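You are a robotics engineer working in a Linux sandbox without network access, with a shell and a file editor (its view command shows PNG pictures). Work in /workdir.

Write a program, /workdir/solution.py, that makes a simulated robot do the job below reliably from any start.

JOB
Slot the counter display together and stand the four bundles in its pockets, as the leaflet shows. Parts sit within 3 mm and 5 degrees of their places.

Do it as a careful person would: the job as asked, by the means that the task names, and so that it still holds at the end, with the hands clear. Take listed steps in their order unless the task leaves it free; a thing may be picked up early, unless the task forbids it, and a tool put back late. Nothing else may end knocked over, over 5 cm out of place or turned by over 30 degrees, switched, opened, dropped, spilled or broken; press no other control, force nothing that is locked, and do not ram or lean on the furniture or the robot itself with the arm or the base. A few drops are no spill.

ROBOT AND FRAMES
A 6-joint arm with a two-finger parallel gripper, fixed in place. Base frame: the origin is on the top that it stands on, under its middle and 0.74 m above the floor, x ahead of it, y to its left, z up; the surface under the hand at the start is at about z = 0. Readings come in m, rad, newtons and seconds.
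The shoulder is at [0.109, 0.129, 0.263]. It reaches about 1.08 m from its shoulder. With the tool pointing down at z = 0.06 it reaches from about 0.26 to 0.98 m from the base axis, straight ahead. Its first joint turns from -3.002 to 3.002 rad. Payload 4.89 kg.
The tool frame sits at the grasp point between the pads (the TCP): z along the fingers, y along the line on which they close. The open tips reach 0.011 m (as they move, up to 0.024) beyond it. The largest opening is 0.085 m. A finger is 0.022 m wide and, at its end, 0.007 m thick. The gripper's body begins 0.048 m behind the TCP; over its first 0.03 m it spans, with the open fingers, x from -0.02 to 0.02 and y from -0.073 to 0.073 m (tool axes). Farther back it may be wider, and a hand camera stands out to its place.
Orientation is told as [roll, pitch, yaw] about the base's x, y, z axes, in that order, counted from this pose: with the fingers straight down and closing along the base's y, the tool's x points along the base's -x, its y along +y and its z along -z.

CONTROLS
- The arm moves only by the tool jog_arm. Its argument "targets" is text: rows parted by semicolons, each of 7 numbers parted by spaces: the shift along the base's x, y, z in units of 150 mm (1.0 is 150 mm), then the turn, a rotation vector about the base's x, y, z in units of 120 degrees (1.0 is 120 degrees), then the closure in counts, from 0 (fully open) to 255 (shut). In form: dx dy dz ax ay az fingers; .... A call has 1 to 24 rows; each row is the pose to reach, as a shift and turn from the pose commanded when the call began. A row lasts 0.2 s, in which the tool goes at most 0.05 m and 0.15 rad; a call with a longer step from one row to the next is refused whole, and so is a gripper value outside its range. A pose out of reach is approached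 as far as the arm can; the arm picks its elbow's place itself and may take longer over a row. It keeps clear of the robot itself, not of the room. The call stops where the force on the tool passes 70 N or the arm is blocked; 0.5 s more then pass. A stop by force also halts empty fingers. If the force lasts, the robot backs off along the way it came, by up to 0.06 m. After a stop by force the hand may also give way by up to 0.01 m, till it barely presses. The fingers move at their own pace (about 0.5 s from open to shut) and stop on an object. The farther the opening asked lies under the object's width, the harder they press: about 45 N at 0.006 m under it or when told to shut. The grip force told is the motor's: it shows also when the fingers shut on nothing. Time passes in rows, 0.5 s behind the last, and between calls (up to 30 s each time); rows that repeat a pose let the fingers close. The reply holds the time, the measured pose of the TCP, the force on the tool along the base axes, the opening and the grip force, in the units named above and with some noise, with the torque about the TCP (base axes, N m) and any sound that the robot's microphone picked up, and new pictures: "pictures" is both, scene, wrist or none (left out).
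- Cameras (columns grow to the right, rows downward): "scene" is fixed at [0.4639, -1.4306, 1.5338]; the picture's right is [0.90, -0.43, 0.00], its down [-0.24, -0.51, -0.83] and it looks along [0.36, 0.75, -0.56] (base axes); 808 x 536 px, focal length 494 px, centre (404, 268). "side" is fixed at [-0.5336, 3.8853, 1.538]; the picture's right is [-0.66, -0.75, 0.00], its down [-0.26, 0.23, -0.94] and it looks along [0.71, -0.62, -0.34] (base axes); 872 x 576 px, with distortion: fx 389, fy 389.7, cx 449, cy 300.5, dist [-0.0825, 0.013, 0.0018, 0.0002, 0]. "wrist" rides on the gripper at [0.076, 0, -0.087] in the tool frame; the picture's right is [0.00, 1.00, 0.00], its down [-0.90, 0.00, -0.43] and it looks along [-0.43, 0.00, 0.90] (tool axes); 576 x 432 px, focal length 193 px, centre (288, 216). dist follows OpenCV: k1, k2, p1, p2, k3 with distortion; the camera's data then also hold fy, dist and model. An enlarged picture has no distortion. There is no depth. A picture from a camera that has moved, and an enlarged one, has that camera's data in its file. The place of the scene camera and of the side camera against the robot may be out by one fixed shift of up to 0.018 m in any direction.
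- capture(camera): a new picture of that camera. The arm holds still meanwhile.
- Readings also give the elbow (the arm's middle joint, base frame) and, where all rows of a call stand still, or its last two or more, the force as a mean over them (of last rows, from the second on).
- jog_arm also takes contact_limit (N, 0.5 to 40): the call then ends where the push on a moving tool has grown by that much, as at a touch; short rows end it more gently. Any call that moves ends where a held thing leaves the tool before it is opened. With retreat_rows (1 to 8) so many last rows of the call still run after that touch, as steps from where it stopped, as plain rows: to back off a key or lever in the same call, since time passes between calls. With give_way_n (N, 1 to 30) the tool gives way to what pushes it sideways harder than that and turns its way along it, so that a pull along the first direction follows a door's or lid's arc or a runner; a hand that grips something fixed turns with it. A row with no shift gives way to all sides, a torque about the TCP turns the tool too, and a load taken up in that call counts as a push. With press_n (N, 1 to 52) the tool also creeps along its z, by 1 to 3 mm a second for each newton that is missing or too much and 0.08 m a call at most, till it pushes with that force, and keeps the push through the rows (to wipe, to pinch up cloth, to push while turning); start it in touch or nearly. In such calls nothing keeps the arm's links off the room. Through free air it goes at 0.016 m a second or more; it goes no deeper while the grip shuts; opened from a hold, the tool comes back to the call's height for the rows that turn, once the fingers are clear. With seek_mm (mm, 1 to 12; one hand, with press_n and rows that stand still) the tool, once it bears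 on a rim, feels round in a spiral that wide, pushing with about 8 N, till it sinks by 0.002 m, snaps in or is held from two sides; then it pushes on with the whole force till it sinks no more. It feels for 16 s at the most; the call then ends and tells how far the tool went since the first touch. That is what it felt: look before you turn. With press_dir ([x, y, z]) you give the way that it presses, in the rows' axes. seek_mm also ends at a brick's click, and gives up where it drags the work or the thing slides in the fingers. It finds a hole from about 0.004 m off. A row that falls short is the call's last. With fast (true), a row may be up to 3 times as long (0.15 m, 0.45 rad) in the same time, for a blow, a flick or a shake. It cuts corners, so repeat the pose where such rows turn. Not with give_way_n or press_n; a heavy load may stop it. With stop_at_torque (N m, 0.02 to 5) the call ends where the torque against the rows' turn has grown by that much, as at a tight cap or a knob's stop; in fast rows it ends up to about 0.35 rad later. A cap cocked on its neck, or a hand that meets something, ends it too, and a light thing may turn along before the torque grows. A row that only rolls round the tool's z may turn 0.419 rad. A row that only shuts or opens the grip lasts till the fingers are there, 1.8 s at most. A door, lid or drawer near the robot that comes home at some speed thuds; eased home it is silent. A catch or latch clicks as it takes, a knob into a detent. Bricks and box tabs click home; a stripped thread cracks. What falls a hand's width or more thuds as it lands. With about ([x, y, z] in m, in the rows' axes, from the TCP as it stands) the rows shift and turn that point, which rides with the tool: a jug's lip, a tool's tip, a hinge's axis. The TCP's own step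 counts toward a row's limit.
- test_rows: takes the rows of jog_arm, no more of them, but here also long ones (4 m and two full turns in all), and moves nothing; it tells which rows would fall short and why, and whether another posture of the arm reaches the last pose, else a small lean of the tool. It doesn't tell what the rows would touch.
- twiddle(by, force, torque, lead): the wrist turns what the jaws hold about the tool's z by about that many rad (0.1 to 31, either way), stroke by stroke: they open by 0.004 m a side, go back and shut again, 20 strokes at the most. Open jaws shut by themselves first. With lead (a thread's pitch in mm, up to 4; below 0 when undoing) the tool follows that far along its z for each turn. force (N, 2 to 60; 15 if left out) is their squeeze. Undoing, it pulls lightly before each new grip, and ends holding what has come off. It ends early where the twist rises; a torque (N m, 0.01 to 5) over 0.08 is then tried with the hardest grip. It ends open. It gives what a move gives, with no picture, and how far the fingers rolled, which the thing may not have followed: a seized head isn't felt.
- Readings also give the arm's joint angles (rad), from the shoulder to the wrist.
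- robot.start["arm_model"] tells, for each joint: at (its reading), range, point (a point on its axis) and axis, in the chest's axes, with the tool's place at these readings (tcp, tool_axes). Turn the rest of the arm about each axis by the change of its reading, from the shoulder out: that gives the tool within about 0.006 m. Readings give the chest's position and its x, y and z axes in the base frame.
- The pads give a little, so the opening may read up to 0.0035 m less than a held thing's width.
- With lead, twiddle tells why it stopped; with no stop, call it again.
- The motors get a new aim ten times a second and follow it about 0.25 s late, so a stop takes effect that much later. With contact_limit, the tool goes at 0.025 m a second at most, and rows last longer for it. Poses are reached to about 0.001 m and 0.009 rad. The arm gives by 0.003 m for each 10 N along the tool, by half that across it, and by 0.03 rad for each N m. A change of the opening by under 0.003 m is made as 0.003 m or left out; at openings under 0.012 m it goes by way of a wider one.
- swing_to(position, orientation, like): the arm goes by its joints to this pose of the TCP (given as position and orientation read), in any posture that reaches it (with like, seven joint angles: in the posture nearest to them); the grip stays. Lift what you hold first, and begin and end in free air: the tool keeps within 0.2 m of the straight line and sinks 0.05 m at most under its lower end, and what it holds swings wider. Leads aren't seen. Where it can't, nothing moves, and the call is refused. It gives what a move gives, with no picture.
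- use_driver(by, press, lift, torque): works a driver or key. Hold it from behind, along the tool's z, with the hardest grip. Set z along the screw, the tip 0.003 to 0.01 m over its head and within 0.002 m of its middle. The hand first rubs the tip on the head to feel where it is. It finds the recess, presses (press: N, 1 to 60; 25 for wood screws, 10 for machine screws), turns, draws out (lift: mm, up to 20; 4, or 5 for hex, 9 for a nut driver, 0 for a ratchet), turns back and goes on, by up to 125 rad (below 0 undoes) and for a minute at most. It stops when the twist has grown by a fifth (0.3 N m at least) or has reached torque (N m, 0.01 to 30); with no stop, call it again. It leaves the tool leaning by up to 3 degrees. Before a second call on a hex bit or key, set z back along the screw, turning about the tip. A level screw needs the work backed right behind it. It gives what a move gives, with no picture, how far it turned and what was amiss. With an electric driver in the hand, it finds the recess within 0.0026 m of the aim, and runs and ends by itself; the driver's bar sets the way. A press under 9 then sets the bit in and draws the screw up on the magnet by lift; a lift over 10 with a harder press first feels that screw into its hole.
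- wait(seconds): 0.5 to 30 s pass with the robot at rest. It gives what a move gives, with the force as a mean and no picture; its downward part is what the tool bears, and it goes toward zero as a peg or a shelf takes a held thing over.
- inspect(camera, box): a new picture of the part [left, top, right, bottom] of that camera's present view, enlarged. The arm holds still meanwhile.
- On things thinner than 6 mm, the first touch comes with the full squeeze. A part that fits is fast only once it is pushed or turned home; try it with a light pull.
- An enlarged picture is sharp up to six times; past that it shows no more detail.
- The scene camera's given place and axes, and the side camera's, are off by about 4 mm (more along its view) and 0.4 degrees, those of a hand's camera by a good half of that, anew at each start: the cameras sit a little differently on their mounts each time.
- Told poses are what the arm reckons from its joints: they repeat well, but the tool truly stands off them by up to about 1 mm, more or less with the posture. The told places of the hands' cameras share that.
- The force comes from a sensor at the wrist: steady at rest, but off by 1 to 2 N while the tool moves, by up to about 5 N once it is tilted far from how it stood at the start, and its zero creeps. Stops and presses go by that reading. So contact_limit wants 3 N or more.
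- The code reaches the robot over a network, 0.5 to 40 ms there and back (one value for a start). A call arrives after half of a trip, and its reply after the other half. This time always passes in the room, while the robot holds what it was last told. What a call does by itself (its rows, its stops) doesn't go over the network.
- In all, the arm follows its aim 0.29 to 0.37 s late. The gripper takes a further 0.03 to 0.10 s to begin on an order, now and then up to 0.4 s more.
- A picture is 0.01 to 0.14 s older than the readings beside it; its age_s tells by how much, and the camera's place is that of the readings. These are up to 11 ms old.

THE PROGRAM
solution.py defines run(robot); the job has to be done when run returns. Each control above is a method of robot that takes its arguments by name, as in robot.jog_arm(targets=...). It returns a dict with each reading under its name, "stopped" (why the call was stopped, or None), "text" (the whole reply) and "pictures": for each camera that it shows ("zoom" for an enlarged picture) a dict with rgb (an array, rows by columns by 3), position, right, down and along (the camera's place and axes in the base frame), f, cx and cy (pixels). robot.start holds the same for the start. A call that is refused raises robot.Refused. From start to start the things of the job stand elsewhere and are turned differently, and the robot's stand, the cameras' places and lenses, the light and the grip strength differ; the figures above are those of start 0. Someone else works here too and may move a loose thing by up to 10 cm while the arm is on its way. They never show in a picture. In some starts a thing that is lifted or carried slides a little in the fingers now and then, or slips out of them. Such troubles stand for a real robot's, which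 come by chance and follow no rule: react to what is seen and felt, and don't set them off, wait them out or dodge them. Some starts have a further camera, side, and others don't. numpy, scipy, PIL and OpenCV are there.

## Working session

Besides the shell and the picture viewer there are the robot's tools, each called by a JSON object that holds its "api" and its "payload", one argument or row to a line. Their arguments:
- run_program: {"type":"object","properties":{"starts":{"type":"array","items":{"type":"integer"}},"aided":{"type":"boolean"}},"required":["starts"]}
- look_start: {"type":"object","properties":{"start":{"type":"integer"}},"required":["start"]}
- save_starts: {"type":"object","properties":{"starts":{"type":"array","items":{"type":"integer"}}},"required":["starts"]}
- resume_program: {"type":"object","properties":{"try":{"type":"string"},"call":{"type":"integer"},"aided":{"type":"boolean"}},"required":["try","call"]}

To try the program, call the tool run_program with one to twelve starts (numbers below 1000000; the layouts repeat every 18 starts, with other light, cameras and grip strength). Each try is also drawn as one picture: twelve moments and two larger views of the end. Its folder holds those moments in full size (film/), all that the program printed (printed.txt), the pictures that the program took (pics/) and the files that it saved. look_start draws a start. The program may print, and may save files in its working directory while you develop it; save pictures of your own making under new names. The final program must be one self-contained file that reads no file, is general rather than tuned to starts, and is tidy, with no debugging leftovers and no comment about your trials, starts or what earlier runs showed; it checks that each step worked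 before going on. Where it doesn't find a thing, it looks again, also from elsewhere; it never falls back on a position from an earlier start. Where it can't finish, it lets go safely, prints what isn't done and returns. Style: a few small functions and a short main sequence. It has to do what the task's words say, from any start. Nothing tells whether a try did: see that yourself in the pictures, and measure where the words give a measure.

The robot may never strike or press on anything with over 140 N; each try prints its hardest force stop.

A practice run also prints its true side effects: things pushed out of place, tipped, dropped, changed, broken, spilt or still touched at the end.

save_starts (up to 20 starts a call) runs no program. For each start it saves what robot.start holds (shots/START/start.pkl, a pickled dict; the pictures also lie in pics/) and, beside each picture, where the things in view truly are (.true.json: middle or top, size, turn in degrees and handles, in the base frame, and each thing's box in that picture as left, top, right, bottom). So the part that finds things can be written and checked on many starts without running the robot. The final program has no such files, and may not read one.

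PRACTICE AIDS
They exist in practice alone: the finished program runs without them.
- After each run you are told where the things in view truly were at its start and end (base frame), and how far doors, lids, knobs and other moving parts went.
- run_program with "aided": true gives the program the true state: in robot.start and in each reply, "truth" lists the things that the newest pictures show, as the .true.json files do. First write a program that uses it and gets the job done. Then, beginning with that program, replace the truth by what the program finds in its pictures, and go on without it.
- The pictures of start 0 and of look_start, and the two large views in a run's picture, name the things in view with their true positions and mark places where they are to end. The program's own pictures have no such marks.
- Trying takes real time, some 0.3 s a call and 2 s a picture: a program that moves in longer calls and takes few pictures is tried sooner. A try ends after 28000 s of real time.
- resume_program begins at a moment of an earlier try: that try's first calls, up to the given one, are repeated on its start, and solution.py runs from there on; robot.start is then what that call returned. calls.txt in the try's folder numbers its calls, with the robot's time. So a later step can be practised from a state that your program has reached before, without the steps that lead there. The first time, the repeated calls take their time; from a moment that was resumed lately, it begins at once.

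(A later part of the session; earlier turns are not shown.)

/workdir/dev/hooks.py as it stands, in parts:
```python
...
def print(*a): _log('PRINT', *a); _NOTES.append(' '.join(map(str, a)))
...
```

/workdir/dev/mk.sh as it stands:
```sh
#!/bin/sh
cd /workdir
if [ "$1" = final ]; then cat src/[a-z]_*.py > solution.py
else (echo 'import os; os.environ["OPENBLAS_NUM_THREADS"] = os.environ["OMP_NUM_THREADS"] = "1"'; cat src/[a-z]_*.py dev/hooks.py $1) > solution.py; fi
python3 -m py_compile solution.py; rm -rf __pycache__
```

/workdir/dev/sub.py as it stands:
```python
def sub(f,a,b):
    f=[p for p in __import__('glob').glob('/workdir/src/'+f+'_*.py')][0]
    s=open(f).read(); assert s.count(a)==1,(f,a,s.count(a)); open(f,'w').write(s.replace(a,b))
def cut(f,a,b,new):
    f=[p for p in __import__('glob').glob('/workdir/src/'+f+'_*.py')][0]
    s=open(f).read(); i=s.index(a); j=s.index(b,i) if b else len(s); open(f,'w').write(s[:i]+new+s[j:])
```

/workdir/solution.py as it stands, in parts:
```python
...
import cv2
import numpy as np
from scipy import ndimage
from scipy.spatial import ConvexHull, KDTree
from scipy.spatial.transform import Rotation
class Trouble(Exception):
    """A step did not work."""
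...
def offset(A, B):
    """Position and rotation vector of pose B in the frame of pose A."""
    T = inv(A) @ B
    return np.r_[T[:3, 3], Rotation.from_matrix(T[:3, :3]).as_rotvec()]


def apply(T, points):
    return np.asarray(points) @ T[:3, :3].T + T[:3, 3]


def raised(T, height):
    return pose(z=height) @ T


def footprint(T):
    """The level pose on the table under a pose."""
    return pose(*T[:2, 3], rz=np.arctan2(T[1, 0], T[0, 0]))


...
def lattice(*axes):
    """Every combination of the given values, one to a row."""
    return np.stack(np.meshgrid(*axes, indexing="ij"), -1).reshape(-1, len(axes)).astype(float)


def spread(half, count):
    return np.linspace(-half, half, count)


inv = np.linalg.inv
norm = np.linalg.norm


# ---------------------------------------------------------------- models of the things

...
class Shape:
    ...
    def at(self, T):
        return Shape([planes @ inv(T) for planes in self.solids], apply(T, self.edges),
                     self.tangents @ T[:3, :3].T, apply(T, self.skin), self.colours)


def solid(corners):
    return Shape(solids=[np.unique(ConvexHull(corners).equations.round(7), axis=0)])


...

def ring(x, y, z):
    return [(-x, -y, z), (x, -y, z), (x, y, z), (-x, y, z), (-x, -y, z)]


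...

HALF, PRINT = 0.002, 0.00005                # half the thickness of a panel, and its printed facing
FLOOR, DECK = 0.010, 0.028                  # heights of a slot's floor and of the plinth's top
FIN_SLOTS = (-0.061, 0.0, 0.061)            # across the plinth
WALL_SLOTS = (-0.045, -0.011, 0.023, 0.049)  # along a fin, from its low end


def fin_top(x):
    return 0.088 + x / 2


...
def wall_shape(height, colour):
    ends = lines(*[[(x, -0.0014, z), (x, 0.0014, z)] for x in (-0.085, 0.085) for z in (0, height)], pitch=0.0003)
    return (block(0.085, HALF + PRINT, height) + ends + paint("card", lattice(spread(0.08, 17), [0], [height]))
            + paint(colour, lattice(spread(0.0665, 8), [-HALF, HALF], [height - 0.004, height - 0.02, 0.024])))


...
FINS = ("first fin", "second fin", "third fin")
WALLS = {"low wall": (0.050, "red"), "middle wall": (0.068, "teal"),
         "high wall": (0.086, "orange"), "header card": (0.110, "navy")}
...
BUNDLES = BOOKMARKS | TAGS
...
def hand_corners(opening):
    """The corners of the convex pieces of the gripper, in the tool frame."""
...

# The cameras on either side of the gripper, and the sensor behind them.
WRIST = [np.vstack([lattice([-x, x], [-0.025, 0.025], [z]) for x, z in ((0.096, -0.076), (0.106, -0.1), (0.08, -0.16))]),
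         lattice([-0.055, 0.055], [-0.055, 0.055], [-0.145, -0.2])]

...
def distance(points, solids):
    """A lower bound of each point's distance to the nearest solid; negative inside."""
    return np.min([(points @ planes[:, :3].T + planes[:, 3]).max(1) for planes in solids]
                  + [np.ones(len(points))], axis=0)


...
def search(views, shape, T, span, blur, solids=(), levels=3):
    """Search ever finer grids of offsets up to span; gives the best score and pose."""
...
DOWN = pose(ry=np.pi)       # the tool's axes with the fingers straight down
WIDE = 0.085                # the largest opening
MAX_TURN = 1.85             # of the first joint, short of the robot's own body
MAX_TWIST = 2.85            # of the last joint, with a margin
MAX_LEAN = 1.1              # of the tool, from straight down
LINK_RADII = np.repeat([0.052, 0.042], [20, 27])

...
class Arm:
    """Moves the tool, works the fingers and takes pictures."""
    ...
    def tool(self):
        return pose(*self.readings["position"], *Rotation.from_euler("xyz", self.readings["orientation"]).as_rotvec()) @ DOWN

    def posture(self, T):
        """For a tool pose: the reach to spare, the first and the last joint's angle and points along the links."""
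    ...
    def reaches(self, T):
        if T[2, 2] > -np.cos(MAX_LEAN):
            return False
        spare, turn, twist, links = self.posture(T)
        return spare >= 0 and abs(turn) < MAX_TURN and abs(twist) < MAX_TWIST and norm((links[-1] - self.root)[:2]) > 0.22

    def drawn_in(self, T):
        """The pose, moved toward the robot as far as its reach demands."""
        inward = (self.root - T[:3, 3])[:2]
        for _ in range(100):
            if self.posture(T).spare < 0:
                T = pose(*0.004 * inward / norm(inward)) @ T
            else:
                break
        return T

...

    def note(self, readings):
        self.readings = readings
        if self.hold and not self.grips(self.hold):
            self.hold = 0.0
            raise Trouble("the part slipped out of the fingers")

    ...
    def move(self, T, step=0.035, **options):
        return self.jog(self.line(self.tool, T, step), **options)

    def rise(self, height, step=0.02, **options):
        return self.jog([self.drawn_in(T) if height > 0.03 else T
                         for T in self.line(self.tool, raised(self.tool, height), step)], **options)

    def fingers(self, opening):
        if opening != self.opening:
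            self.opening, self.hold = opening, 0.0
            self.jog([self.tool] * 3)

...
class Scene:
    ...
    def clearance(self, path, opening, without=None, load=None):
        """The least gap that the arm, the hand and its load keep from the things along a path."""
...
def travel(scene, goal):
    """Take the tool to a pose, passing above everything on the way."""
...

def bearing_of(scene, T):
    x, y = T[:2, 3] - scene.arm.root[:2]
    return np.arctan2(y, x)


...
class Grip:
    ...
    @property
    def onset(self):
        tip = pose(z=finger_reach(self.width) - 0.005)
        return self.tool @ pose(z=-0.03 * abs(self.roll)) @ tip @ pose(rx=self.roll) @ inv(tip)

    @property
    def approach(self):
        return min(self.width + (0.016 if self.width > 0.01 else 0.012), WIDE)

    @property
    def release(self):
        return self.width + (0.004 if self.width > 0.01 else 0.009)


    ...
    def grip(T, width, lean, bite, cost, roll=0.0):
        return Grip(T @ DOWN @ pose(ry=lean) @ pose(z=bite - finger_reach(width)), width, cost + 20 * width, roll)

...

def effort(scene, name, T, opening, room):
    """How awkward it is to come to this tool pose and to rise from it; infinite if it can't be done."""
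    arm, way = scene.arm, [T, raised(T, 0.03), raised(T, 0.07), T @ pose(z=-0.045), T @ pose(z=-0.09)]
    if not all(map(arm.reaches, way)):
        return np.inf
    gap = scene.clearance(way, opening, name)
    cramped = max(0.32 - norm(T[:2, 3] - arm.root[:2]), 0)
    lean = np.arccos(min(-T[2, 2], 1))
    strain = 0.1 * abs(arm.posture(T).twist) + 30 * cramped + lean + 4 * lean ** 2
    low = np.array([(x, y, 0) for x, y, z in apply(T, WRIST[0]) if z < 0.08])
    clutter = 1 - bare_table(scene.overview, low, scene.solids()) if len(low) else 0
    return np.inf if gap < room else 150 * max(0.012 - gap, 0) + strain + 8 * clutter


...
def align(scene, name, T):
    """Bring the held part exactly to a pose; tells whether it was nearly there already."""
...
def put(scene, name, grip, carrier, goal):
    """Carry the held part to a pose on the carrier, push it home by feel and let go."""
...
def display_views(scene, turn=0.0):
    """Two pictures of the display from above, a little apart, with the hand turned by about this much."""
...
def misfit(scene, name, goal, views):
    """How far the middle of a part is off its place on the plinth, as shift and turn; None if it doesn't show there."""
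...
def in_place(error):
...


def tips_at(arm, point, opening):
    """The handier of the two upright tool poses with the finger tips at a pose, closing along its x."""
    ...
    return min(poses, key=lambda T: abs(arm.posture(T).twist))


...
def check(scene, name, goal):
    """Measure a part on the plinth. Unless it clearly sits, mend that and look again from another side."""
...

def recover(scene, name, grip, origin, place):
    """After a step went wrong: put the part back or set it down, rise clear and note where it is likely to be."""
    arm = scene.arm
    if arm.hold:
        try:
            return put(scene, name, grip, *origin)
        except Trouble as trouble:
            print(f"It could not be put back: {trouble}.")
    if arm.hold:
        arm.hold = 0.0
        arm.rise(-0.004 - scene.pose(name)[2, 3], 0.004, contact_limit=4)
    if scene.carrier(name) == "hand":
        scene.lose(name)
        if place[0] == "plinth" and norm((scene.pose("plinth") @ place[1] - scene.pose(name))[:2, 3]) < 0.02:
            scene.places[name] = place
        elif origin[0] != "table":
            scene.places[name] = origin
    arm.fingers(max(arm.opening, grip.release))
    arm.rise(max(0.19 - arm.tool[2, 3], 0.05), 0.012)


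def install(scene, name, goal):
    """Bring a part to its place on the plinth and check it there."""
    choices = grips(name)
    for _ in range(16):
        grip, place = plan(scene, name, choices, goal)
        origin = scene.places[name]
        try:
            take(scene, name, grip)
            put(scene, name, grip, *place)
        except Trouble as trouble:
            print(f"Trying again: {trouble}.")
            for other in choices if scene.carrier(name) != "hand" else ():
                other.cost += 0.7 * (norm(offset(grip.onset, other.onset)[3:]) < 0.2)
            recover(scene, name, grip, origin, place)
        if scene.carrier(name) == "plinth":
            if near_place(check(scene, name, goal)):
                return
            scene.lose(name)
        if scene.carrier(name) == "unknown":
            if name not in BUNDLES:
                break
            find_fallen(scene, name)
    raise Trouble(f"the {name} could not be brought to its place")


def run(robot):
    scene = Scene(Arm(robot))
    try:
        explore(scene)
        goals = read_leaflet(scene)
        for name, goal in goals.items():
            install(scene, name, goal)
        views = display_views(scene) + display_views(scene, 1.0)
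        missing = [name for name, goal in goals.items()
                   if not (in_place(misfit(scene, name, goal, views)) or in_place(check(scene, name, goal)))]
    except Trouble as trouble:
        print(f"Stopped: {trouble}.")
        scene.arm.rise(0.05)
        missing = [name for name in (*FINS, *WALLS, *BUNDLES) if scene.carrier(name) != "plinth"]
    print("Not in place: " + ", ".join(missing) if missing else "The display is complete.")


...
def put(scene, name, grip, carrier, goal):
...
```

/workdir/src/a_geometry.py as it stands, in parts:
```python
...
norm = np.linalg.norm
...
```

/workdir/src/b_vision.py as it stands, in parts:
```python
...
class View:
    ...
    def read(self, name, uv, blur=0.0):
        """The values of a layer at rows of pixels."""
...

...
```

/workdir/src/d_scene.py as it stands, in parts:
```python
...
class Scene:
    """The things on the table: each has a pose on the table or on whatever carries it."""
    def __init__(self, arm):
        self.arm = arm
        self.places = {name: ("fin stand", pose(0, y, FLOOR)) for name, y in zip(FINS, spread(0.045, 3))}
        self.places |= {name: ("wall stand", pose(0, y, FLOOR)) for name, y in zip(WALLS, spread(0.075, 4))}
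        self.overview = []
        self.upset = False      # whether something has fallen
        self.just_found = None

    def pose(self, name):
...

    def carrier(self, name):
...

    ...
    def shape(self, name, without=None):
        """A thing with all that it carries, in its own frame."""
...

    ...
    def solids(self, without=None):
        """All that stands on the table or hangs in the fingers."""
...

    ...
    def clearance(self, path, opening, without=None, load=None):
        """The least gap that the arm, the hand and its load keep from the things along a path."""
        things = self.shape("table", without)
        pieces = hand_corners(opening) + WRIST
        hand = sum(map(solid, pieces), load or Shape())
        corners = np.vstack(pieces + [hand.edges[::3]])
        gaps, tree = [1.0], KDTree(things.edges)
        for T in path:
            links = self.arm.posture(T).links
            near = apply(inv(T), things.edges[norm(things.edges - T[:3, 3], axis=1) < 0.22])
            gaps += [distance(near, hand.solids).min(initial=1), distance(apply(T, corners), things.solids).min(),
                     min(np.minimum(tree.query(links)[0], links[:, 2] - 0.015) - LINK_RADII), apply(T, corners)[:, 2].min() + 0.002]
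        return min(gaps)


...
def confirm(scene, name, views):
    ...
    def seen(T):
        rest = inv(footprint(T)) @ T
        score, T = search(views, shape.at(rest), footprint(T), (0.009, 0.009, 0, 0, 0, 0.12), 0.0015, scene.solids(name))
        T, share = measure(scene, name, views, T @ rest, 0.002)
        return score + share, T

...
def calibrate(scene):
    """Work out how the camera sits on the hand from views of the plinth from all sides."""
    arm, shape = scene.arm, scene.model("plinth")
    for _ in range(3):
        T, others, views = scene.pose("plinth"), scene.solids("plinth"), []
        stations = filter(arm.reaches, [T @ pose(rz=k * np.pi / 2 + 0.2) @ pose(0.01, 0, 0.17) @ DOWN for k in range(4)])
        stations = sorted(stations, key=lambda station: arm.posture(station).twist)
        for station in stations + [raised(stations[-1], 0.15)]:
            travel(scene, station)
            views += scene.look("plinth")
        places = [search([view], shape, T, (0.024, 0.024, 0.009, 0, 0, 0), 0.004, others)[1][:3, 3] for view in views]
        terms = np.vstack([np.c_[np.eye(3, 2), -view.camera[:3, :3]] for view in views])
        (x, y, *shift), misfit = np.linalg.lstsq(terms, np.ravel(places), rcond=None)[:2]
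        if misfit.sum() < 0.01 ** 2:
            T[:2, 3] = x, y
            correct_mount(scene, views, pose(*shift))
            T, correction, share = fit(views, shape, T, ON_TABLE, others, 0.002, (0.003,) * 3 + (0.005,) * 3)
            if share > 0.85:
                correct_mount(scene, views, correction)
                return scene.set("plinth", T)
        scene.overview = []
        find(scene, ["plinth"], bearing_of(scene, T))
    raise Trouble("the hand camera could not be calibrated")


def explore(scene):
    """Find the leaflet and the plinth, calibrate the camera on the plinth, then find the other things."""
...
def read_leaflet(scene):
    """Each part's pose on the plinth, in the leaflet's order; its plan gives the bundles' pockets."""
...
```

{"api": "run_program", "payload": {
  "starts": [44,45,48,49],
  "aided": true
}}

```text
start 44: the program ran to its end; ended at 762 s after 535 calls; force stops 0; side effects: none; picture: runs/024_start44/film.png
truly, at the start (base frame, m): display plinth middle [0.558, -0.534, 0.014], turned -122.0 degrees; side fin middle [0.288, -0.698, 0.069], turned 143.0 degrees; side fin middle [0.315, -0.662, 0.069], turned 143.0 degrees; side fin middle [0.342, -0.626, 0.069], turned 143.0 degrees; low wall middle [0.767, -0.234, 0.035], turned 58.0 degrees; middle wall middle [0.724, -0.208, 0.044], turned 58.0 degrees; high wall middle [0.682, -0.182, 0.053], turned 58.0 degrees; header card middle [0.639, -0.156, 0.065], turned 58.0 degrees; gift tag bundle middle [0.456, -0.716, 0.04], turned 63.0 degrees; gift tag bundle middle [0.35, -0.847, 0.04], turned 157.0 degrees; bookmark bundle middle [0.175, -0.738, 0.058], turned 150.0 degrees; bookmark bundle middle [0.454, -0.371, 0.058], turned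 20.0 degrees; display leaflet middle [0.247, -0.253, 0.133], turned 48.0 degrees; panel stand middle [0.315, -0.662, 0.013], turned 143.0 degrees
truly, at the end (base frame, m): display plinth middle [0.558, -0.534, 0.014], turned -122.0 degrees; side fin middle [0.528, -0.588, 0.069], turned -32.0 degrees; side fin middle [0.56, -0.536, 0.069], turned -32.0 degrees; side fin middle [0.592, -0.485, 0.069], turned -32.0 degrees; low wall middle [0.522, -0.512, 0.053], turned -122.0 degrees; middle wall middle [0.551, -0.53, 0.062], turned -122.0 degrees; high wall middle [0.58, -0.548, 0.071], turned -122.0 degrees; header card middle [0.602, -0.563, 0.135], turned -122.0 degrees; gift tag bundle middle [0.555, -0.495, 0.068], turned 58.0 degrees; gift tag bundle middle [0.521, -0.547, 0.068], turned -122.0 degrees; bookmark bundle middle [0.582, -0.512, 0.086], turned 58.0 degrees; bookmark bundle middle [0.549, -0.565, 0.086], turned -122.0 degrees; panel stand middle [0.315, -0.662, 0.013], turned 143.0 degrees
783s cpu 63; plan RLRL; pur [-3.  -0.2]; sq[315] purple bookmarks; pur [-1.9 -0.2]; sq[332] purple bookmarks; pur [ 0.4 -0.2]; gre [-1.7  1.6]; sq[388] green bookmarks; gre [-0.3 -0.5]; pin [-1.8  1.1]; sq[435] pink tags; pin [-1.7 -1. ]; sq[454] pink tags; pin [0.8 0.8]; yel [-1.2  1.1]; pur [0.3 0.3]; gre [-0.3 -0.5]; pin [1.  0.8]; yel [-0.6  2.3]; The display is complete.

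start 45: the program ran to its end; ended at 775 s after 542 calls; force stops 0; side effects: none; picture: runs/024_start45/film.png
truly, at the start (base frame, m): display plinth middle [0.57, -0.392, 0.014], turned 83.0 degrees; side fin middle [0.321, -0.683, 0.069], turned 145.0 degrees; side fin middle [0.347, -0.646, 0.069], turned 145.0 degrees; side fin middle [0.373, -0.609, 0.069], turned 145.0 degrees; low wall middle [0.81, -0.276, 0.035], turned 50.0 degrees; middle wall middle [0.772, -0.244, 0.044], turned 50.0 degrees; high wall middle [0.734, -0.211, 0.053], turned 50.0 degrees; header card middle [0.696, -0.179, 0.065], turned 50.0 degrees; gift tag bundle middle [0.77, -0.461, 0.04], turned 163.0 degrees; gift tag bundle middle [0.627, -0.618, 0.04], turned -28.0 degrees; bookmark bundle middle [0.582, -0.71, 0.058], turned -108.0 degrees; bookmark bundle middle [0.35, -0.804, 0.058], turned -155.0 degrees; display leaflet middle [0.403, -0.215, 0.133], turned 40.0 degrees
truly, at the end (base frame, m): display plinth middle [0.57, -0.392, 0.014], turned 83.0 degrees; side fin middle [0.575, -0.332, 0.069], turned 173.0 degrees; side fin middle [0.567, -0.392, 0.069], turned 173.0 degrees; side fin middle [0.559, -0.453, 0.069], turned 173.0 degrees; low wall middle [0.612, -0.398, 0.053], turned -97.0 degrees; middle wall middle [0.578, -0.393, 0.062], turned -97.0 degrees; high wall middle [0.544, -0.389, 0.071], turned -97.0 degrees; header card middle [0.518, -0.386, 0.135], turned -97.0 degrees; gift tag bundle middle [0.591, -0.425, 0.068], turned -98.0 degrees; gift tag bundle middle [0.599, -0.365, 0.068], turned 83.0 degrees; bookmark bundle middle [0.557, -0.422, 0.086], turned -97.0 degrees; bookmark bundle middle [0.565, -0.36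, 0.086], turned -97.0 degrees; panel stand middle [0.753, -0.227, 0.013], turned 50.0 degrees; display leaflet middle [0.403, -0.215, 0.133], turned 40.0 degrees
791s cpu 77; plan RLRL; pur [2.8 1.7]; sq[293] purple bookmarks; pur [ 1.2 -0.1]; gre [1.4 2.2]; sq[357] green bookmarks; gre [ 1.6 -1. ]; sq[376] green bookmarks; gre [-1.4 -0.4]; pin [2.1 2.1]; sq[427] pink tags; pin [ 1.9 -0.5]; sq[444] pink tags; pin [-0.8  1. ]; yel [ 1.9 -1.2]; sq[491] yellow tags; yel [0.1 0.6]; pur [1.2 0.1]; gre [-0.7 -0.3]; pin [0.1 0.7]; yel [-1.2  0.8]; The display is complete.

start 48: the program ran to its end; ended at 753 s after 529 calls; force stops 0; side effects: none; picture: runs/024_start48/film.png
truly, at the start (base frame, m): display plinth middle [0.503, -0.56, 0.014], turned 23.0 degrees; side fin middle [0.257, -0.711, 0.069], turned 131.0 degrees; side fin middle [0.291, -0.682, 0.069], turned 131.0 degrees; side fin middle [0.325, -0.652, 0.069], turned 131.0 degrees; low wall middle [0.791, -0.434, 0.035], turned 51.0 degrees; middle wall middle [0.752, -0.402, 0.044], turned 51.0 degrees; high wall middle [0.714, -0.371, 0.053], turned 51.0 degrees; header card middle [0.675, -0.339, 0.065], turned 51.0 degrees; gift tag bundle middle [0.145, -0.821, 0.04], turned -89.0 degrees; gift tag bundle middle [0.338, -0.904, 0.04], turned -17.0 degrees; bookmark bundle middle [0.453, -0.767, 0.058], turned 178.0 degrees; bookmark bundle middle [0.216, -0.898, 0.058], turned -71.0 degrees; card box middle [-0.134, -0.658, 0.018], turned 53.0 degrees; display leaflet middle [0.364, -0.312, 0.133], turned 35.0 degrees; tape roll middle [-0.311, -0.509, 0.024], turned -135.0 degrees; panel stand middle [0.291, -0.682, 0.013], turned 131.0 degrees
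truly, at the end (base frame, m): display plinth middle [0.503, -0.56, 0.014], turned 23.0 degrees; side fin middle [0.558, -0.533, 0.069], turned 113.0 degrees; side fin middle [0.502, -0.557, 0.069], turned 113.0 degrees; side fin middle [0.446, -0.581, 0.069], turned 113.0 degrees; low wall middle [0.519, -0.598, 0.053], turned -157.0 degrees; middle wall middle [0.506, -0.567, 0.062], turned -157.0 degrees; high wall middle [0.493, -0.536, 0.071], turned -157.0 degrees; header card middle [0.482, -0.512, 0.135], turned -157.0 degrees; gift tag bundle middle [0.486, -0.596, 0.068], turned 23.0 degrees; gift tag bundle middle [0.542, -0.57, 0.068], turned -157.0 degrees; bookmark bundle middle [0.472, -0.564, 0.086], turned -157.0 degrees; bookmark bundle middle [0.527, -0.54, 0.086], turned 23.0 degrees; display leaflet middle [0.364, -0.312, 0.133], turned 35.0 degrees; panel stand middle [0.292, -0.681, 0.013], turned 131.0 degrees; panel stand middle [0.733, -0.387, 0.013], turned 51.0 degrees
789s cpu 72; plan RLRL; press[117] second fin; pur [2.4 1.3]; sq[314] purple bookmarks; pur [-0.8  0.1]; gre [-1.8 -0.4]; sq[364] green bookmarks; gre [-1.7  1. ]; sq[381] green bookmarks; gre [ 0.1 -0.1]; pin [ 3.1 -0.5]; sq[430] pink tags; pin [ 1.5 -0.2]; yel [-2.   1.7]; sq[476] yellow tags; yel [ 0.2 -1. ]; pur [-0.8  0. ]; gre [ 0.8 -0.9]; pin [ 1.9 -0.5]; yel [ 1.2 -1.3]; The display is complete.

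start 49: the program ran to its end; ended at 752 s after 505 calls; force stops 0; side effects: none; picture: runs/024_start49/film.png
truly, at the start (base frame, m): display plinth middle [0.417, -0.524, 0.014], turned 59.0 degrees; side fin middle [0.216, -0.708, 0.069], turned 137.0 degrees; side fin middle [0.246, -0.675, 0.069], turned 137.0 degrees; side fin middle [0.277, -0.642, 0.069], turned 137.0 degrees; low wall middle [0.73, -0.392, 0.035], turned 42.0 degrees; middle wall middle [0.697, -0.355, 0.044], turned 42.0 degrees; high wall middle [0.663, -0.318, 0.053], turned 42.0 degrees; header card middle [0.63, -0.281, 0.065], turned 42.0 degrees; gift tag bundle middle [0.389, -0.724, 0.04], turned 75.0 degrees; gift tag bundle middle [0.291, -0.825, 0.04], turned -123.0 degrees; bookmark bundle middle [0.147, -0.824, 0.058], turned -11.0 degrees; bookmark bundle middle [0.384, -0.816, 0.058], turned 113.0 degrees; panel stand middle [0.246, -0.675, 0.013], turned 137.0 degrees; display leaflet middle [0.296, -0.251, 0.133], turned 62.0 degrees; card box middle [-0.169, -0.622, 0.018], turned 53.0 degrees
truly, at the end (base frame, m): display plinth middle [0.417, -0.524, 0.014], turned 59.0 degrees; side fin middle [0.446, -0.472, 0.069], turned 149.0 degrees; side fin middle [0.415, -0.523, 0.069], turned 149.0 degrees; side fin middle [0.383, -0.576, 0.069], turned 149.0 degrees; low wall middle [0.453, -0.547, 0.054], turned -121.0 degrees; middle wall middle [0.424, -0.529, 0.062], turned -121.0 degrees; high wall middle [0.395, -0.511, 0.072], turned -121.0 degrees; header card middle [0.373, -0.499, 0.135], turned -121.0 degrees; gift tag bundle middle [0.422, -0.564, 0.068], turned 59.0 degrees; gift tag bundle middle [0.455, -0.51, 0.068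], turned -120.0 degrees; bookmark bundle middle [0.395, -0.546, 0.086], turned -121.0 degrees; bookmark bundle middle [0.426, -0.494, 0.086], turned 59.0 degrees; panel stand middle [0.246, -0.675, 0.013], turned 137.0 degrees; panel stand middle [0.68, -0.337, 0.013], turned 42.0 degrees; display leaflet middle [0.296, -0.251, 0.133], turned 62.0 degrees
770s cpu 72; plan RLRL; pur [-2.1 -0.6]; sq[291] purple bookmarks; pur [0.2 2.3]; sq[310] purple bookmarks; pur [ 0.3 -0.6]; gre [-3.1  1.5]; sq[360] green bookmarks; gre [ 0.9 -1.2]; pin [-2.1  0.4]; sq[407] pink tags; pin [0.9 0.8]; yel [-2.3 -0.1]; sq[454] yellow tags; yel [-1.2  0.9]; pur [0.4 0.3]; gre [ 0.9 -1.2]; pin [1.  1.9]; yel [-1.2  1.9]; The display is complete.
```

```bash
cd /workdir && cat > dev/judge.py <<'E'
import sys,re,numpy as np,glob
G={'side fin':[(-61,0,69),(0,0,69),(61,0,69)],'low wall':[(0,-45,53)],'middle wall':[(0,-11,62)],'high wall':[(0,23,71)],'header card':[(0,49,135)],'bookmark bundle':[(30.5,6,85.5),(-30.5,6,85.5)],'gift tag bundle':[(30.5,-28,68),(-30.5,-28,68)]}
def judge(T):
    p=[t for t in T if 'plinth' in t[0]][-1]; ya=np.radians(p[2]); R=np.array([[np.cos(ya),-np.sin(ya),0],[np.sin(ya),np.cos(ya),0],[0,0,1]]); P=np.r_[p[1][:2],0]+R@[0,.003,0]
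    out=[]
    for n,gs in G.items():
        for g in gs:
            e=[R.T@(t[1]-P)*1000-g for t in T if t[0]==n]; e=[x for x in e if np.linalg.norm(x)<20]
            out.append(e[-1] if e else np.full(3,np.nan))
    return np.array(out)
if __name__=='__main__':
    np.set_printoptions(precision=1,suppress=True,linewidth=170); A=[]
    for d in sys.argv[1:]:
        txt=open(d+'/log.txt').read()
        T=[(m[1],np.array(eval(m[2])),float(m[3])) for m in re.finditer(r'TRUTH (.*) \((.*)\) (\S+) ',txt)]
        if 'display is complete' not in txt: continue
        E=judge(T); A.append(E); print(d[5:],np.linalg.norm(E,axis=1))
    print(np.nanmean(A,0).T); print(np.nanstd(A,0).T)
E
python3 dev/judge.py runs/01[6-9]* runs/02[124]*
```

```text
016_start17 [0.8 1.3 0.8 1.4 1.3 1.2 0.4 0.9 1.2 0.6 0.8]
016_start19 [0.9 1.5 1.6 1.  1.  1.2 1.4 0.8 1.4 1.  1.7]
016_start31 [1.3 1.6 1.8 1.4 0.9 1.1 1.9 1.4 0.8 0.9 0.3]
016_start33 [1.1 1.6 2.2 1.  1.1 1.4 1.8 0.8 2.2 1.3 0.9]
016_start34 [1.4 1.8 1.7 0.9 0.4 1.4 2.  1.3 0.7 0.8 0.7]
017_start30 [1.3 1.2 0.4 0.9 0.9 1.5 1.3 1.9 1.8 1.2 1.2]
017_start34 [0.8 0.5 0.4 0.3 1.1 1.  1.1 1.3 0.8 0.8 0.9]
017_start39 [0.3 0.8 1.1 0.6 1.  0.5 1.  1.6 1.2 1.2 0.9]
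019_start44 [1.4 2.1 0.7 0.5 1.1 0.2 0.5 0.9 0.5 0.7 0.1]
021_start45 [1.  1.4 1.1 0.9 1.  1.2 1.5 0.7 2.  0.9 1.1]
021_start46 [1.9 1.4 1.  0.9 1.  1.4 1.4 0.7 1.2 0.6 1.1]
021_start47 [0.9 0.1 1.9 1.1 1.2 1.4 0.8 1.4 0.9 1.3 0.6]
021_start52 [0.8 0.6 1.8 1.  0.6 1.4 1.8 0.8 0.7 0.2 1.5]
022_start33 [0.5 1.9 1.  1.1 0.1 1.  1.8 1.  1.1 0.3 0.8]
022_start38 [0.2 1.2 1.1 1.3 1.4 1.1 1.  0.9 0.7 1.4 1. ]
022_start40 [1.5 1.1 0.4 1.  1.2 1.8 1.7 1.1 0.8 0.7 0.6]
022_start41 [0.7 0.8 1.  0.1 0.6 0.2 1.4 0.5 0.5 1.  0.3]
022_start42 [1.  0.2 0.7 0.7 0.6 0.7 0.9 1.1 1.3 0.6 0.7]
024_start44 [1.1 1.5 0.7 1.1 0.3 0.2 1.4 0.8 1.1 0.5 2. ]
024_start45 [1.  0.4 1.1 1.4 0.1 0.3 0.5 0.8 1.  0.5 0.3]
024_start48 [1.1 1.2 0.4 0.8 0.4 0.2 0.7 0.8 0.9 1.6 1.7]
024_start49 [1.3 1.6 1.8 1.7 0.9 1.1 1.9 1.4 1.6 1.1 1.2]
[[-0.1  0.2 -0.4 -0.2  0.1 -0.1 -0.   0.  -0.   0.5  0.2]
 [ 0.1 -0.1  0.  -0.  -0.  -0.  -0.1 -0.2 -0.2 -0.   0.1]
 [ 0.   0.   0.   0.4  0.3  0.3  0.   0.5  0.5  0.   0. ]]
[[1.  1.2 1.  0.7 0.7 0.8 1.2 0.6 0.8 0.5 0.7]
 [0.5 0.5 0.6 0.5 0.4 0.5 0.6 0.8 0.7 0.6 0.8]
 [0.2 0.  0.2 0.5 0.4 0.5 0.  0.  0.  0.  0. ]]
```

```bash
cd /workdir && python3 - <<'E'
exec(open('dev/sub.py').read())
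sub('a','''WRIST = [np.vstack([lattice([-x, x], [-0.025, 0.025], [z]) for x, z in ((0.096, -0.076), (0.106, -0.1), (0.08, -0.16))]),
         lattice([-0.055, 0.055], [-0.055, 0.055], [-0.145, -0.2])]''',
'''CAMERAS = np.vstack([lattice([-x, x], [-0.025, 0.025], [z])
                     for x, z in ((0.096, -0.076), (0.106, -0.1), (0.08, -0.16))])
SENSOR = lattice([-0.055, 0.055], [-0.055, 0.055], [-0.145, -0.2])''')
sub('a','# The cameras on either side of the gripper, and the sensor behind them.','# The corners of the camera housings on either side of the gripper, and of the force sensor behind them.')
sub('a','''

inv = np.linalg.inv
norm = np.linalg.norm
''','')
sub('a','import numpy as np\n','import numpy as np\nfrom numpy.linalg import inv, norm\n')
sub('a','''HALF, PRINT = 0.002, 0.00005                # half the thickness of a panel, and its printed facing
FLOOR, DECK = 0.010, 0.028                  # heights of a slot's floor and of the plinth's top
FIN_SLOTS = (-0.061, 0.0, 0.061)            # across the plinth
WALL_SLOTS = (-0.045, -0.011, 0.023, 0.049)  # along a fin, from its low end
''','''HALF, FACING = 0.002, 0.00005                   # half the thickness of a panel, and its printed facing
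FLOOR, DECK = 0.010, 0.028                      # heights of a slot's floor and of the plinth's top
FIN_SLOTS = (-0.061, 0.0, 0.061)                # across the plinth
WALL_SLOTS = (-0.045, -0.011, 0.023, 0.049)     # along a fin, from its low end
''')
sub('a','HALF + PRINT','HALF + FACING')
sub('c','''        return pose(*self.readings["position"], *Rotation.from_euler("xyz", self.readings["orientation"]).as_rotvec()) @ DOWN
''','''        turn = Rotation.from_euler("xyz", self.readings["orientation"]).as_rotvec()
        return pose(*self.readings["position"], *turn) @ DOWN
''')
sub('c','''        return spare >= 0 and abs(turn) < MAX_TURN and abs(twist) < MAX_TWIST and norm((links[-1] - self.root)[:2]) > 0.22
''','''        radius = norm((links[-1] - self.root)[:2])
        return spare >= 0 and abs(turn) < MAX_TURN and abs(twist) < MAX_TWIST and radius > MIN_RADIUS
''')
sub('c','LINK_RADII = np.repeat([0.052, 0.042], [20, 27])','''MIN_RADIUS = 0.22           # of the wrist, from the first joint's axis
LINK_RADII = np.repeat([0.052, 0.042], [20, 27])    # at the points along the upper arm, and at those beyond''')
sub('c','''            if self.posture(T).spare < 0:
                T = pose(*0.004 * inward / norm(inward)) @ T
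            else:
                break
''','''            if self.posture(T).spare >= 0:
                break
            T = pose(*0.004 * inward / norm(inward)) @ T
''')
sub('d','hand_corners(opening) + WRIST','hand_corners(opening) + [CAMERAS, SENSOR]')
sub('e','WRIST[0]','CAMERAS')
sub('d','''            gaps += [distance(near, hand.solids).min(initial=1), distance(apply(T, corners), things.solids).min(),
                     min(np.minimum(tree.query(links)[0], links[:, 2] - 0.015) - LINK_RADII), apply(T, corners)[:, 2].min() + 0.002]
''','''            gaps += [distance(near, hand.solids).min(initial=1), distance(apply(T, corners), things.solids).min(),
                     apply(T, corners)[:, 2].min() + 0.002,
                     min(np.minimum(tree.query(links)[0], links[:, 2] - 0.015) - LINK_RADII)]
''')
sub('d','''        self.overview = []
        self.upset = False      # whether something has fallen
        self.just_found = None
''','''        self.overview = []      # wide pictures of the table
        self.upset = False      # whether something has fallen
        self.sought = None      # the thing that was missed and has not been measured from near since
''')
sub('d','''        score, T = search(views, shape.at(rest), footprint(T), (0.009, 0.009, 0, 0, 0, 0.12), 0.0015, scene.solids(name))
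''','''        span = 0.009, 0.009, 0, 0, 0, 0.12
        score, T = search(views, shape.at(rest), footprint(T), span, 0.0015, scene.solids(name))
''')
sub('d','''        stations = filter(arm.reaches, [T @ pose(rz=k * np.pi / 2 + 0.2) @ pose(0.01, 0, 0.17) @ DOWN for k in range(4)])
        stations = sorted(stations, key=lambda station: arm.posture(station).twist)
''','''        stations = [T @ pose(rz=k * np.pi / 2 + 0.2) @ pose(0.01, 0, 0.17) @ DOWN for k in range(4)]
        stations = sorted(filter(arm.reaches, stations), key=lambda station: arm.posture(station).twist)
        if not stations:
            raise Trouble("the plinth is out of reach")
''')
cut('f','def run(robot)',None,'''def misplaced(scene, goals):
    """The parts that are not in their places, measured once more from two sides."""
    views = display_views(scene) + display_views(scene, 1.0)
    return [name for name, goal in goals.items()
            if not (in_place(misfit(scene, name, goal, views)) or in_place(check(scene, name, goal)))]


def run(robot):
    scene = Scene(Arm(robot))
    try:
        explore(scene)
        goals = read_leaflet(scene)
        for name, goal in goals.items():
            install(scene, name, goal)
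        missing = misplaced(scene, goals)
    except (Trouble, robot.Refused) as trouble:
        print(f"Stopped: {trouble}.")
        let_go(scene)
        missing = [name for name in (*FINS, *WALLS, *BUNDLES) if scene.carrier(name) != "plinth"]
    print("Not in place: " + ", ".join(missing) if missing else "The display is complete.")
''')
cut('f','def recover','def install','''def let_go(scene):
    """Set down by feel whatever the fingers still hold, open them a little and rise clear."""
    arm = scene.arm
    if arm.hold:
        arm.hold = 0.0
        arm.rise(-0.004 - scene.shape("hand").at(arm.tool).edges[:, 2].min(), 0.004, contact_limit=4)
    if any(carrier == "hand" for carrier, _ in scene.places.values()):
        arm.fingers(min(arm.opening + 0.012, WIDE))
    arm.rise(max(0.19 - arm.tool[2, 3], 0.05), 0.012)


def recover(scene, name, grip, origin, place):
    """After a step went wrong: put the part back or else let go, and note where it is likely to be."""
    if scene.arm.hold:
        try:
            put(scene, name, grip, *origin)
            return
        except Trouble as trouble:
            print(f"It could not be put back: {trouble}.")
    last = scene.pose(name)
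    let_go(scene)
    if scene.carrier(name) == "hand":
        if place[0] == "plinth" and norm((scene.pose("plinth") @ place[1] - last)[:2, 3]) < 0.02:
            scene.places[name] = place
        else:
            scene.places[name] = ("unknown", last) if origin[0] == "table" else origin


''')
sub('f','''            for other in choices if scene.carrier(name) != "hand" else ():
                other.cost += 0.7 * (norm(offset(grip.onset, other.onset)[3:]) < 0.2)
''','''            if scene.carrier(name) != "hand":
                discourage(grip, choices)
''')
sub('e','def effort(','''def discourage(grip, choices):
    """Make a grip that did not work, and those like it, less likely to be chosen again."""
    for other in choices:
        if norm(offset(grip.onset, other.onset)[3:]) < 0.2:
            other.cost += 0.7


def effort(''')
E
sed -i 's/just_found/sought/g' src/d_scene.py dev/t13.py; dev/mk.sh final; awk 'length>120{print FILENAME": "FNR": "length}' solution.py; python3 -m pyflakes solution.py 2>&1 | head; python3 -m pycodestyle --max-line-length=120 solution.py 2>&1 | head; wc -l solution.py; grep -n "^$" -A2 solution.py | grep -c "^--"; sed -n 55,70p solution.py
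```

```text
python3.13: No module named pyflakes
python3.13: No module named pycodestyle
1332 solution.py
119

def lattice(*axes):
    """Every combination of the given values, one to a row."""
    return np.stack(np.meshgrid(*axes, indexing="ij"), -1).reshape(-1, len(axes)).astype(float)


def spread(half, count):
    return np.linspace(-half, half, count)


# ---------------------------------------------------------------- models of the things

@dataclass
class Shape:
    """Convex solids, points along the visible edges with their directions, and coloured points."""
    solids: list = field(default_factory=list)
```

```bash
cd /workdir && python3 - <<'E'
exec(open('dev/sub.py').read())
sub('f','''    if any(carrier == "hand" for carrier, _ in scene.places.values()):
        arm.fingers(min(arm.opening + 0.012, WIDE))
''','''    if arm.readings["finger_force"] > 3:
        arm.fingers(np.clip(arm.readings["opening"] + 0.006, 0.013, WIDE))
''')
E
dev/mk.sh final; python3 - <<'E'
import ast,re
s=open('/workdir/solution.py').read(); t=ast.parse(s)
names=[n.name for n in ast.walk(t) if isinstance(n,(ast.FunctionDef,ast.ClassDef))]+[x.id for n in t.body if isinstance(n,ast.Assign) for x in ast.walk(n.targets[0]) if isinstance(x,ast.Name)]
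print('unused',[n for n in names if len(re.findall(r'\b'+n+r'\b',s))<2])
for f in ast.walk(t):
    if isinstance(f,ast.FunctionDef):
        st={x.id for x in ast.walk(f) if isinstance(x,ast.Name) and isinstance(x.ctx,ast.Store)}|{a.arg for a in f.args.args}
        ld={x.id for x in ast.walk(f) if isinstance(x,ast.Name) and isinstance(x.ctx,ast.Load)}
        if st-ld-{'_'}: print(f.name,st-ld)
        if f.end_lineno-f.lineno>26: print('long',f.name,f.end_lineno-f.lineno)
print('nodoc',[f.name for f in ast.walk(t) if isinstance(f,ast.FunctionDef) and not ast.get_docstring(f)])
E
sed -n '/^# -* checking and mending/,$p' solution.py
```

```text
unused ['run', '__add__']
long fit 31
nodoc ['apply', 'raised', 'wrap', 'spread', 'solid', 'paint', 'ring', 'fin_top', 'plinth_shape', 'fin_shape', 'wall_shape', 'bundle_shape', 'stand_shape', 'leaflet_shape', 'shades', 'camera_pose', 'circle', 'bearing_of', 'upturned', 'correct_mount', 'near_place', 'in_place', 'run', '__add__', 'at', '__init__', 'pixels', 'normals', 'compute', 'project', 'shown', '__init__', 'tool', 'reaches', 'note', 'grips', 'move', 'rise', 'fingers', 'rest', '__init__', 'pose', 'carrier', 'set', 'look', 'seen', 'seen', 'onset', 'approach', 'release', 'grip', 'miss', 'shown']
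# ---------------------------------------------------------------- checking and mending

def display_views(scene, turn=0.0):
    """Two pictures of the display from above, a little apart, with the hand turned by about this much."""
    arm = scene.arm
    for _ in range(3):
        T = scene.pose("plinth")
        yaw = np.arctan2(-arm.tool[0, 1], arm.tool[1, 1]) + turn
        pairs = [[pose(*T[:2, 3], 0.28, rz=yaw + more) @ pose(0.07, side, 0) @ DOWN for side in (-0.045, 0.045)]
                 for more in (0, 0.5, -0.5, 1.5, -1.5, np.pi)]
        usable = (pair for pair in pairs if all(map(arm.reaches, pair)) and scene.clearance(pair, arm.opening) > 0.02)
        views = []
        for station in next(usable, pairs[0]):
            travel(scene, station)
            views += scene.look("plinth")
        if confirm(scene, "plinth", views):
            return views
    raise Trouble("the plinth could not be measured")


def misfit(scene, name, goal, views):
    """How far the middle of a part is off its place on the plinth, as shift and turn; None if it doesn't show there."""
    shape, others, goal = SHAPES[name], scene.solids(name), scene.pose("plinth") @ goal
    middle = pose(z=shape.edges[:, 2].max() / 2)
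    near = search(views, shape, goal, (0.004, 0.003, 0, 0, 0, 0.06), 0.001, others)
    proud = search(views, shape, raised(goal, 0.008), (0.003, 0.003, 0.006, 0, 0, 0), 0.001, others)
    score, T = proud if proud[0] > near[0] + 0.02 else near
    T, _, share = fit(views, shape, T, (0.002, 0.002, 0.002, 0.01, 0.02, 0.02), others, 0.001)
    return offset(goal @ middle, T @ middle) if score + share > 1.1 else None


def near_place(error):
    return error is not None and norm(error[:3]) < 0.007


def in_place(error):
    return error is not None and norm(error[:2]) < 0.0028 and error[2] < 0.0028 and norm(error[3:]) < np.radians(4.5)


def tips_at(arm, point, opening):
    """The handier of the two upright tool poses with the finger tips at a pose, closing along its x."""
    poses = [point @ pose(z=finger_reach(opening), rz=turn) @ DOWN for turn in (-np.pi / 2, np.pi / 2)]
    return min(poses, key=lambda T: abs(arm.posture(T).twist))


def press_home(scene, name):
    """Press on a panel's top edge with the shut fingers."""
    arm = scene.arm
    arm.fingers(0.0)
    for x in (0.006,) if name in FINS else (-0.03, 0.03):
        T = tips_at(arm, scene.pose(name) @ pose(x, 0, fin_top(x) if name in FINS else WALLS[name][0]), 0.0)
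        if scene.clearance([T], 0.0, name) > 0:
            travel(scene, raised(T, 0.055))
            arm.move(raised(T, -0.012), 0.004, contact_limit=15 if name in FINS else 35)
            arm.rise(0.05)


def square_up(scene, name, goal, error):
    """Pinch the top of a bundle that stands off the middle of its pocket, and set it down there."""
    arm = scene.arm
    scene.places[name] = "plinth", goal @ pose(*error[:2], rz=error[5])
    top = scene.pose(name) @ pose(z=BUNDLES[name][0] - 0.005)
    pinches = {0.05: tips_at(arm, top, 0.05), 0.026: tips_at(arm, top @ pose(z=-0.01, rz=np.pi / 2), 0.026)}
    onsets = [(T @ pose(y=shift), width) for width, T in pinches.items() for shift in spread(0.004, 17)]
    onset, width = max(onsets, key=lambda option: scene.clearance([option[0]], option[1] + 0.008))
    arm.fingers(width + 0.008)
    travel(scene, raised(onset, 0.025))
    if arm.move(onset, 0.003, contact_limit=4):
        arm.fingers(width - 0.007)
        scene.places[name] = "hand", inv(pinches[width]) @ scene.pose(name)
        arm.rise(0.007, 0.002)
        align(scene, name, raised(scene.pose("plinth") @ goal, 0.007))
        arm.rise(goal[2, 3] - scene.pose(name)[2, 3], 0.002, contact_limit=4)
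        arm.fingers(width + 0.004)
    scene.places[name] = "plinth", goal
    arm.rise(0.06, 0.012)


def check(scene, name, goal):
    """Measure a part on the plinth. Unless it clearly sits, mend that and look again from another side."""
    error = misfit(scene, name, goal, display_views(scene))
    for turn in (0.8, -1.6, 0.8):
        if in_place(error) and (norm(error[:2]) if name in BUNDLES else error[2]) < 0.0018:
            break
        if name not in BUNDLES:
            press_home(scene, name)
        elif near_place(error):
            square_up(scene, name, goal, error)
        error = misfit(scene, name, goal, display_views(scene, turn))
    return error


def let_go(scene):
    """Set down by feel whatever the fingers still hold, open them a little and rise clear."""
    arm = scene.arm
    if arm.hold:
        arm.hold = 0.0
        arm.rise(-0.004 - scene.shape("hand").at(arm.tool).edges[:, 2].min(), 0.004, contact_limit=4)
    if arm.readings["finger_force"] > 3:
        arm.fingers(np.clip(arm.readings["opening"] + 0.006, 0.013, WIDE))
    arm.rise(max(0.19 - arm.tool[2, 3], 0.05), 0.012)


def recover(scene, name, grip, origin, place):
    """After a step went wrong: put the part back or else let go, and note where it is likely to be."""
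    if scene.arm.hold:
        try:
            put(scene, name, grip, *origin)
            return
        except Trouble as trouble:
            print(f"It could not be put back: {trouble}.")
    last = scene.pose(name)
    let_go(scene)
    if scene.carrier(name) == "hand":
        if place[0] == "plinth" and norm((scene.pose("plinth") @ place[1] - last)[:2, 3]) < 0.02:
            scene.places[name] = place
        else:
            scene.places[name] = ("unknown", last) if origin[0] == "table" else origin


def install(scene, name, goal):
    """Bring a part to its place on the plinth and check it there."""
    choices = grips(name)
    for _ in range(16):
        grip, place = plan(scene, name, choices, goal)
        origin = scene.places[name]
        try:
            take(scene, name, grip)
            put(scene, name, grip, *place)
        except Trouble as trouble:
            print(f"Trying again: {trouble}.")
            if scene.carrier(name) != "hand":
                discourage(grip, choices)
            recover(scene, name, grip, origin, place)
        if scene.carrier(name) == "plinth":
            if near_place(check(scene, name, goal)):
                return
            scene.lose(name)
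        if scene.carrier(name) == "unknown":
            if name not in BUNDLES:
                break
            find_fallen(scene, name)
    raise Trouble(f"the {name} could not be brought to its place")


def misplaced(scene, goals):
    """The parts that are not in their places, measured once more from two sides."""
    views = display_views(scene) + display_views(scene, 1.0)
    return [name for name, goal in goals.items()
            if not (in_place(misfit(scene, name, goal, views)) or in_place(check(scene, name, goal)))]


def run(robot):
    scene = Scene(Arm(robot))
    try:
        explore(scene)
        goals = read_leaflet(scene)
        for name, goal in goals.items():
            install(scene, name, goal)
        missing = misplaced(scene, goals)
    except (Trouble, robot.Refused) as trouble:
        print(f"Stopped: {trouble}.")
        let_go(scene)
        missing = [name for name in (*FINS, *WALLS, *BUNDLES) if scene.carrier(name) != "plinth"]
    print("Not in place: " + ", ".join(missing) if missing else "The display is complete.")
```

```bash
cd /workdir && python3 - <<'E'
exec(open('dev/sub.py').read())
cut('f','def square_up','def check','''def pinches(scene, name):
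    """The ways to pinch the top of a bundle in its pocket: the room left, the width, the onset and the hold."""
    for width, depth, turn in ((0.05, 0.005, 0.0), (0.026, 0.015, np.pi / 2)):
        hold = tips_at(scene.arm, scene.pose(name) @ pose(z=BUNDLES[name][0] - depth, rz=turn), width)
        for shift in spread(0.004, 17):
            onset = hold @ pose(y=shift)
            yield scene.clearance([onset], width + 0.008), width, onset, hold


def square_up(scene, name, goal, error):
    """Lift a bundle that stands off the middle of its pocket a little, and set it down there."""
    arm = scene.arm
    scene.places[name] = "plinth", goal @ pose(*error[:2], rz=error[5])
    room, width, onset, hold = max(pinches(scene, name), key=lambda pinch: pinch[0])
    if room > -0.002:
        arm.fingers(width + 0.008)
        travel(scene, raised(onset, 0.025))
        if arm.move(onset, 0.003, contact_limit=4):
            arm.fingers(width - 0.007)
            scene.places[name] = "hand", inv(hold) @ scene.pose(name)
            arm.rise(0.007, 0.002)
            align(scene, name, raised(scene.pose("plinth") @ goal, 0.007))
            arm.rise(goal[2, 3] - scene.pose(name)[2, 3], 0.002, contact_limit=4)
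            arm.fingers(width + 0.004)
        arm.rise(0.06, 0.012)
    scene.places[name] = "plinth", goal


''')
def doc(f,head,text):
    ind=' '*(len(head)-len(head.lstrip())+4)
    sub(f,head+'\n',head+'\n'+ind+'"""'+text+'"""\n')
doc('a','def solid(corners):','The convex solid round these corners, kept as its planes.')
doc('a','def fin_top(x):',"The height of a fin's sloping edge, at x from its middle.")
doc('a','def ring(x, y, z):','The closed outline of a level rectangle with half sides x and y.')
doc('c','    def note(self, readings):','Take in new readings and make sure that what was held still is.')
doc('c','    def fingers(self, opening):','Drive the fingers to an opening.')
doc('e','    def onset(self):',"The tool's pose before the fingers shut.")
doc('e','    def approach(self):','The opening with which the fingers come to the part.')
doc('e','    def release(self):','The opening with which they leave it.')
doc('d','def bearing_of(scene, T):',"The direction in which a pose lies from the arm's first joint.")
E
dev/mk.sh final; awk 'length>120{print FILENAME": "FNR": "length}' solution.py; cp solution.py dev/final_a.py
```

```text
(no output)
```

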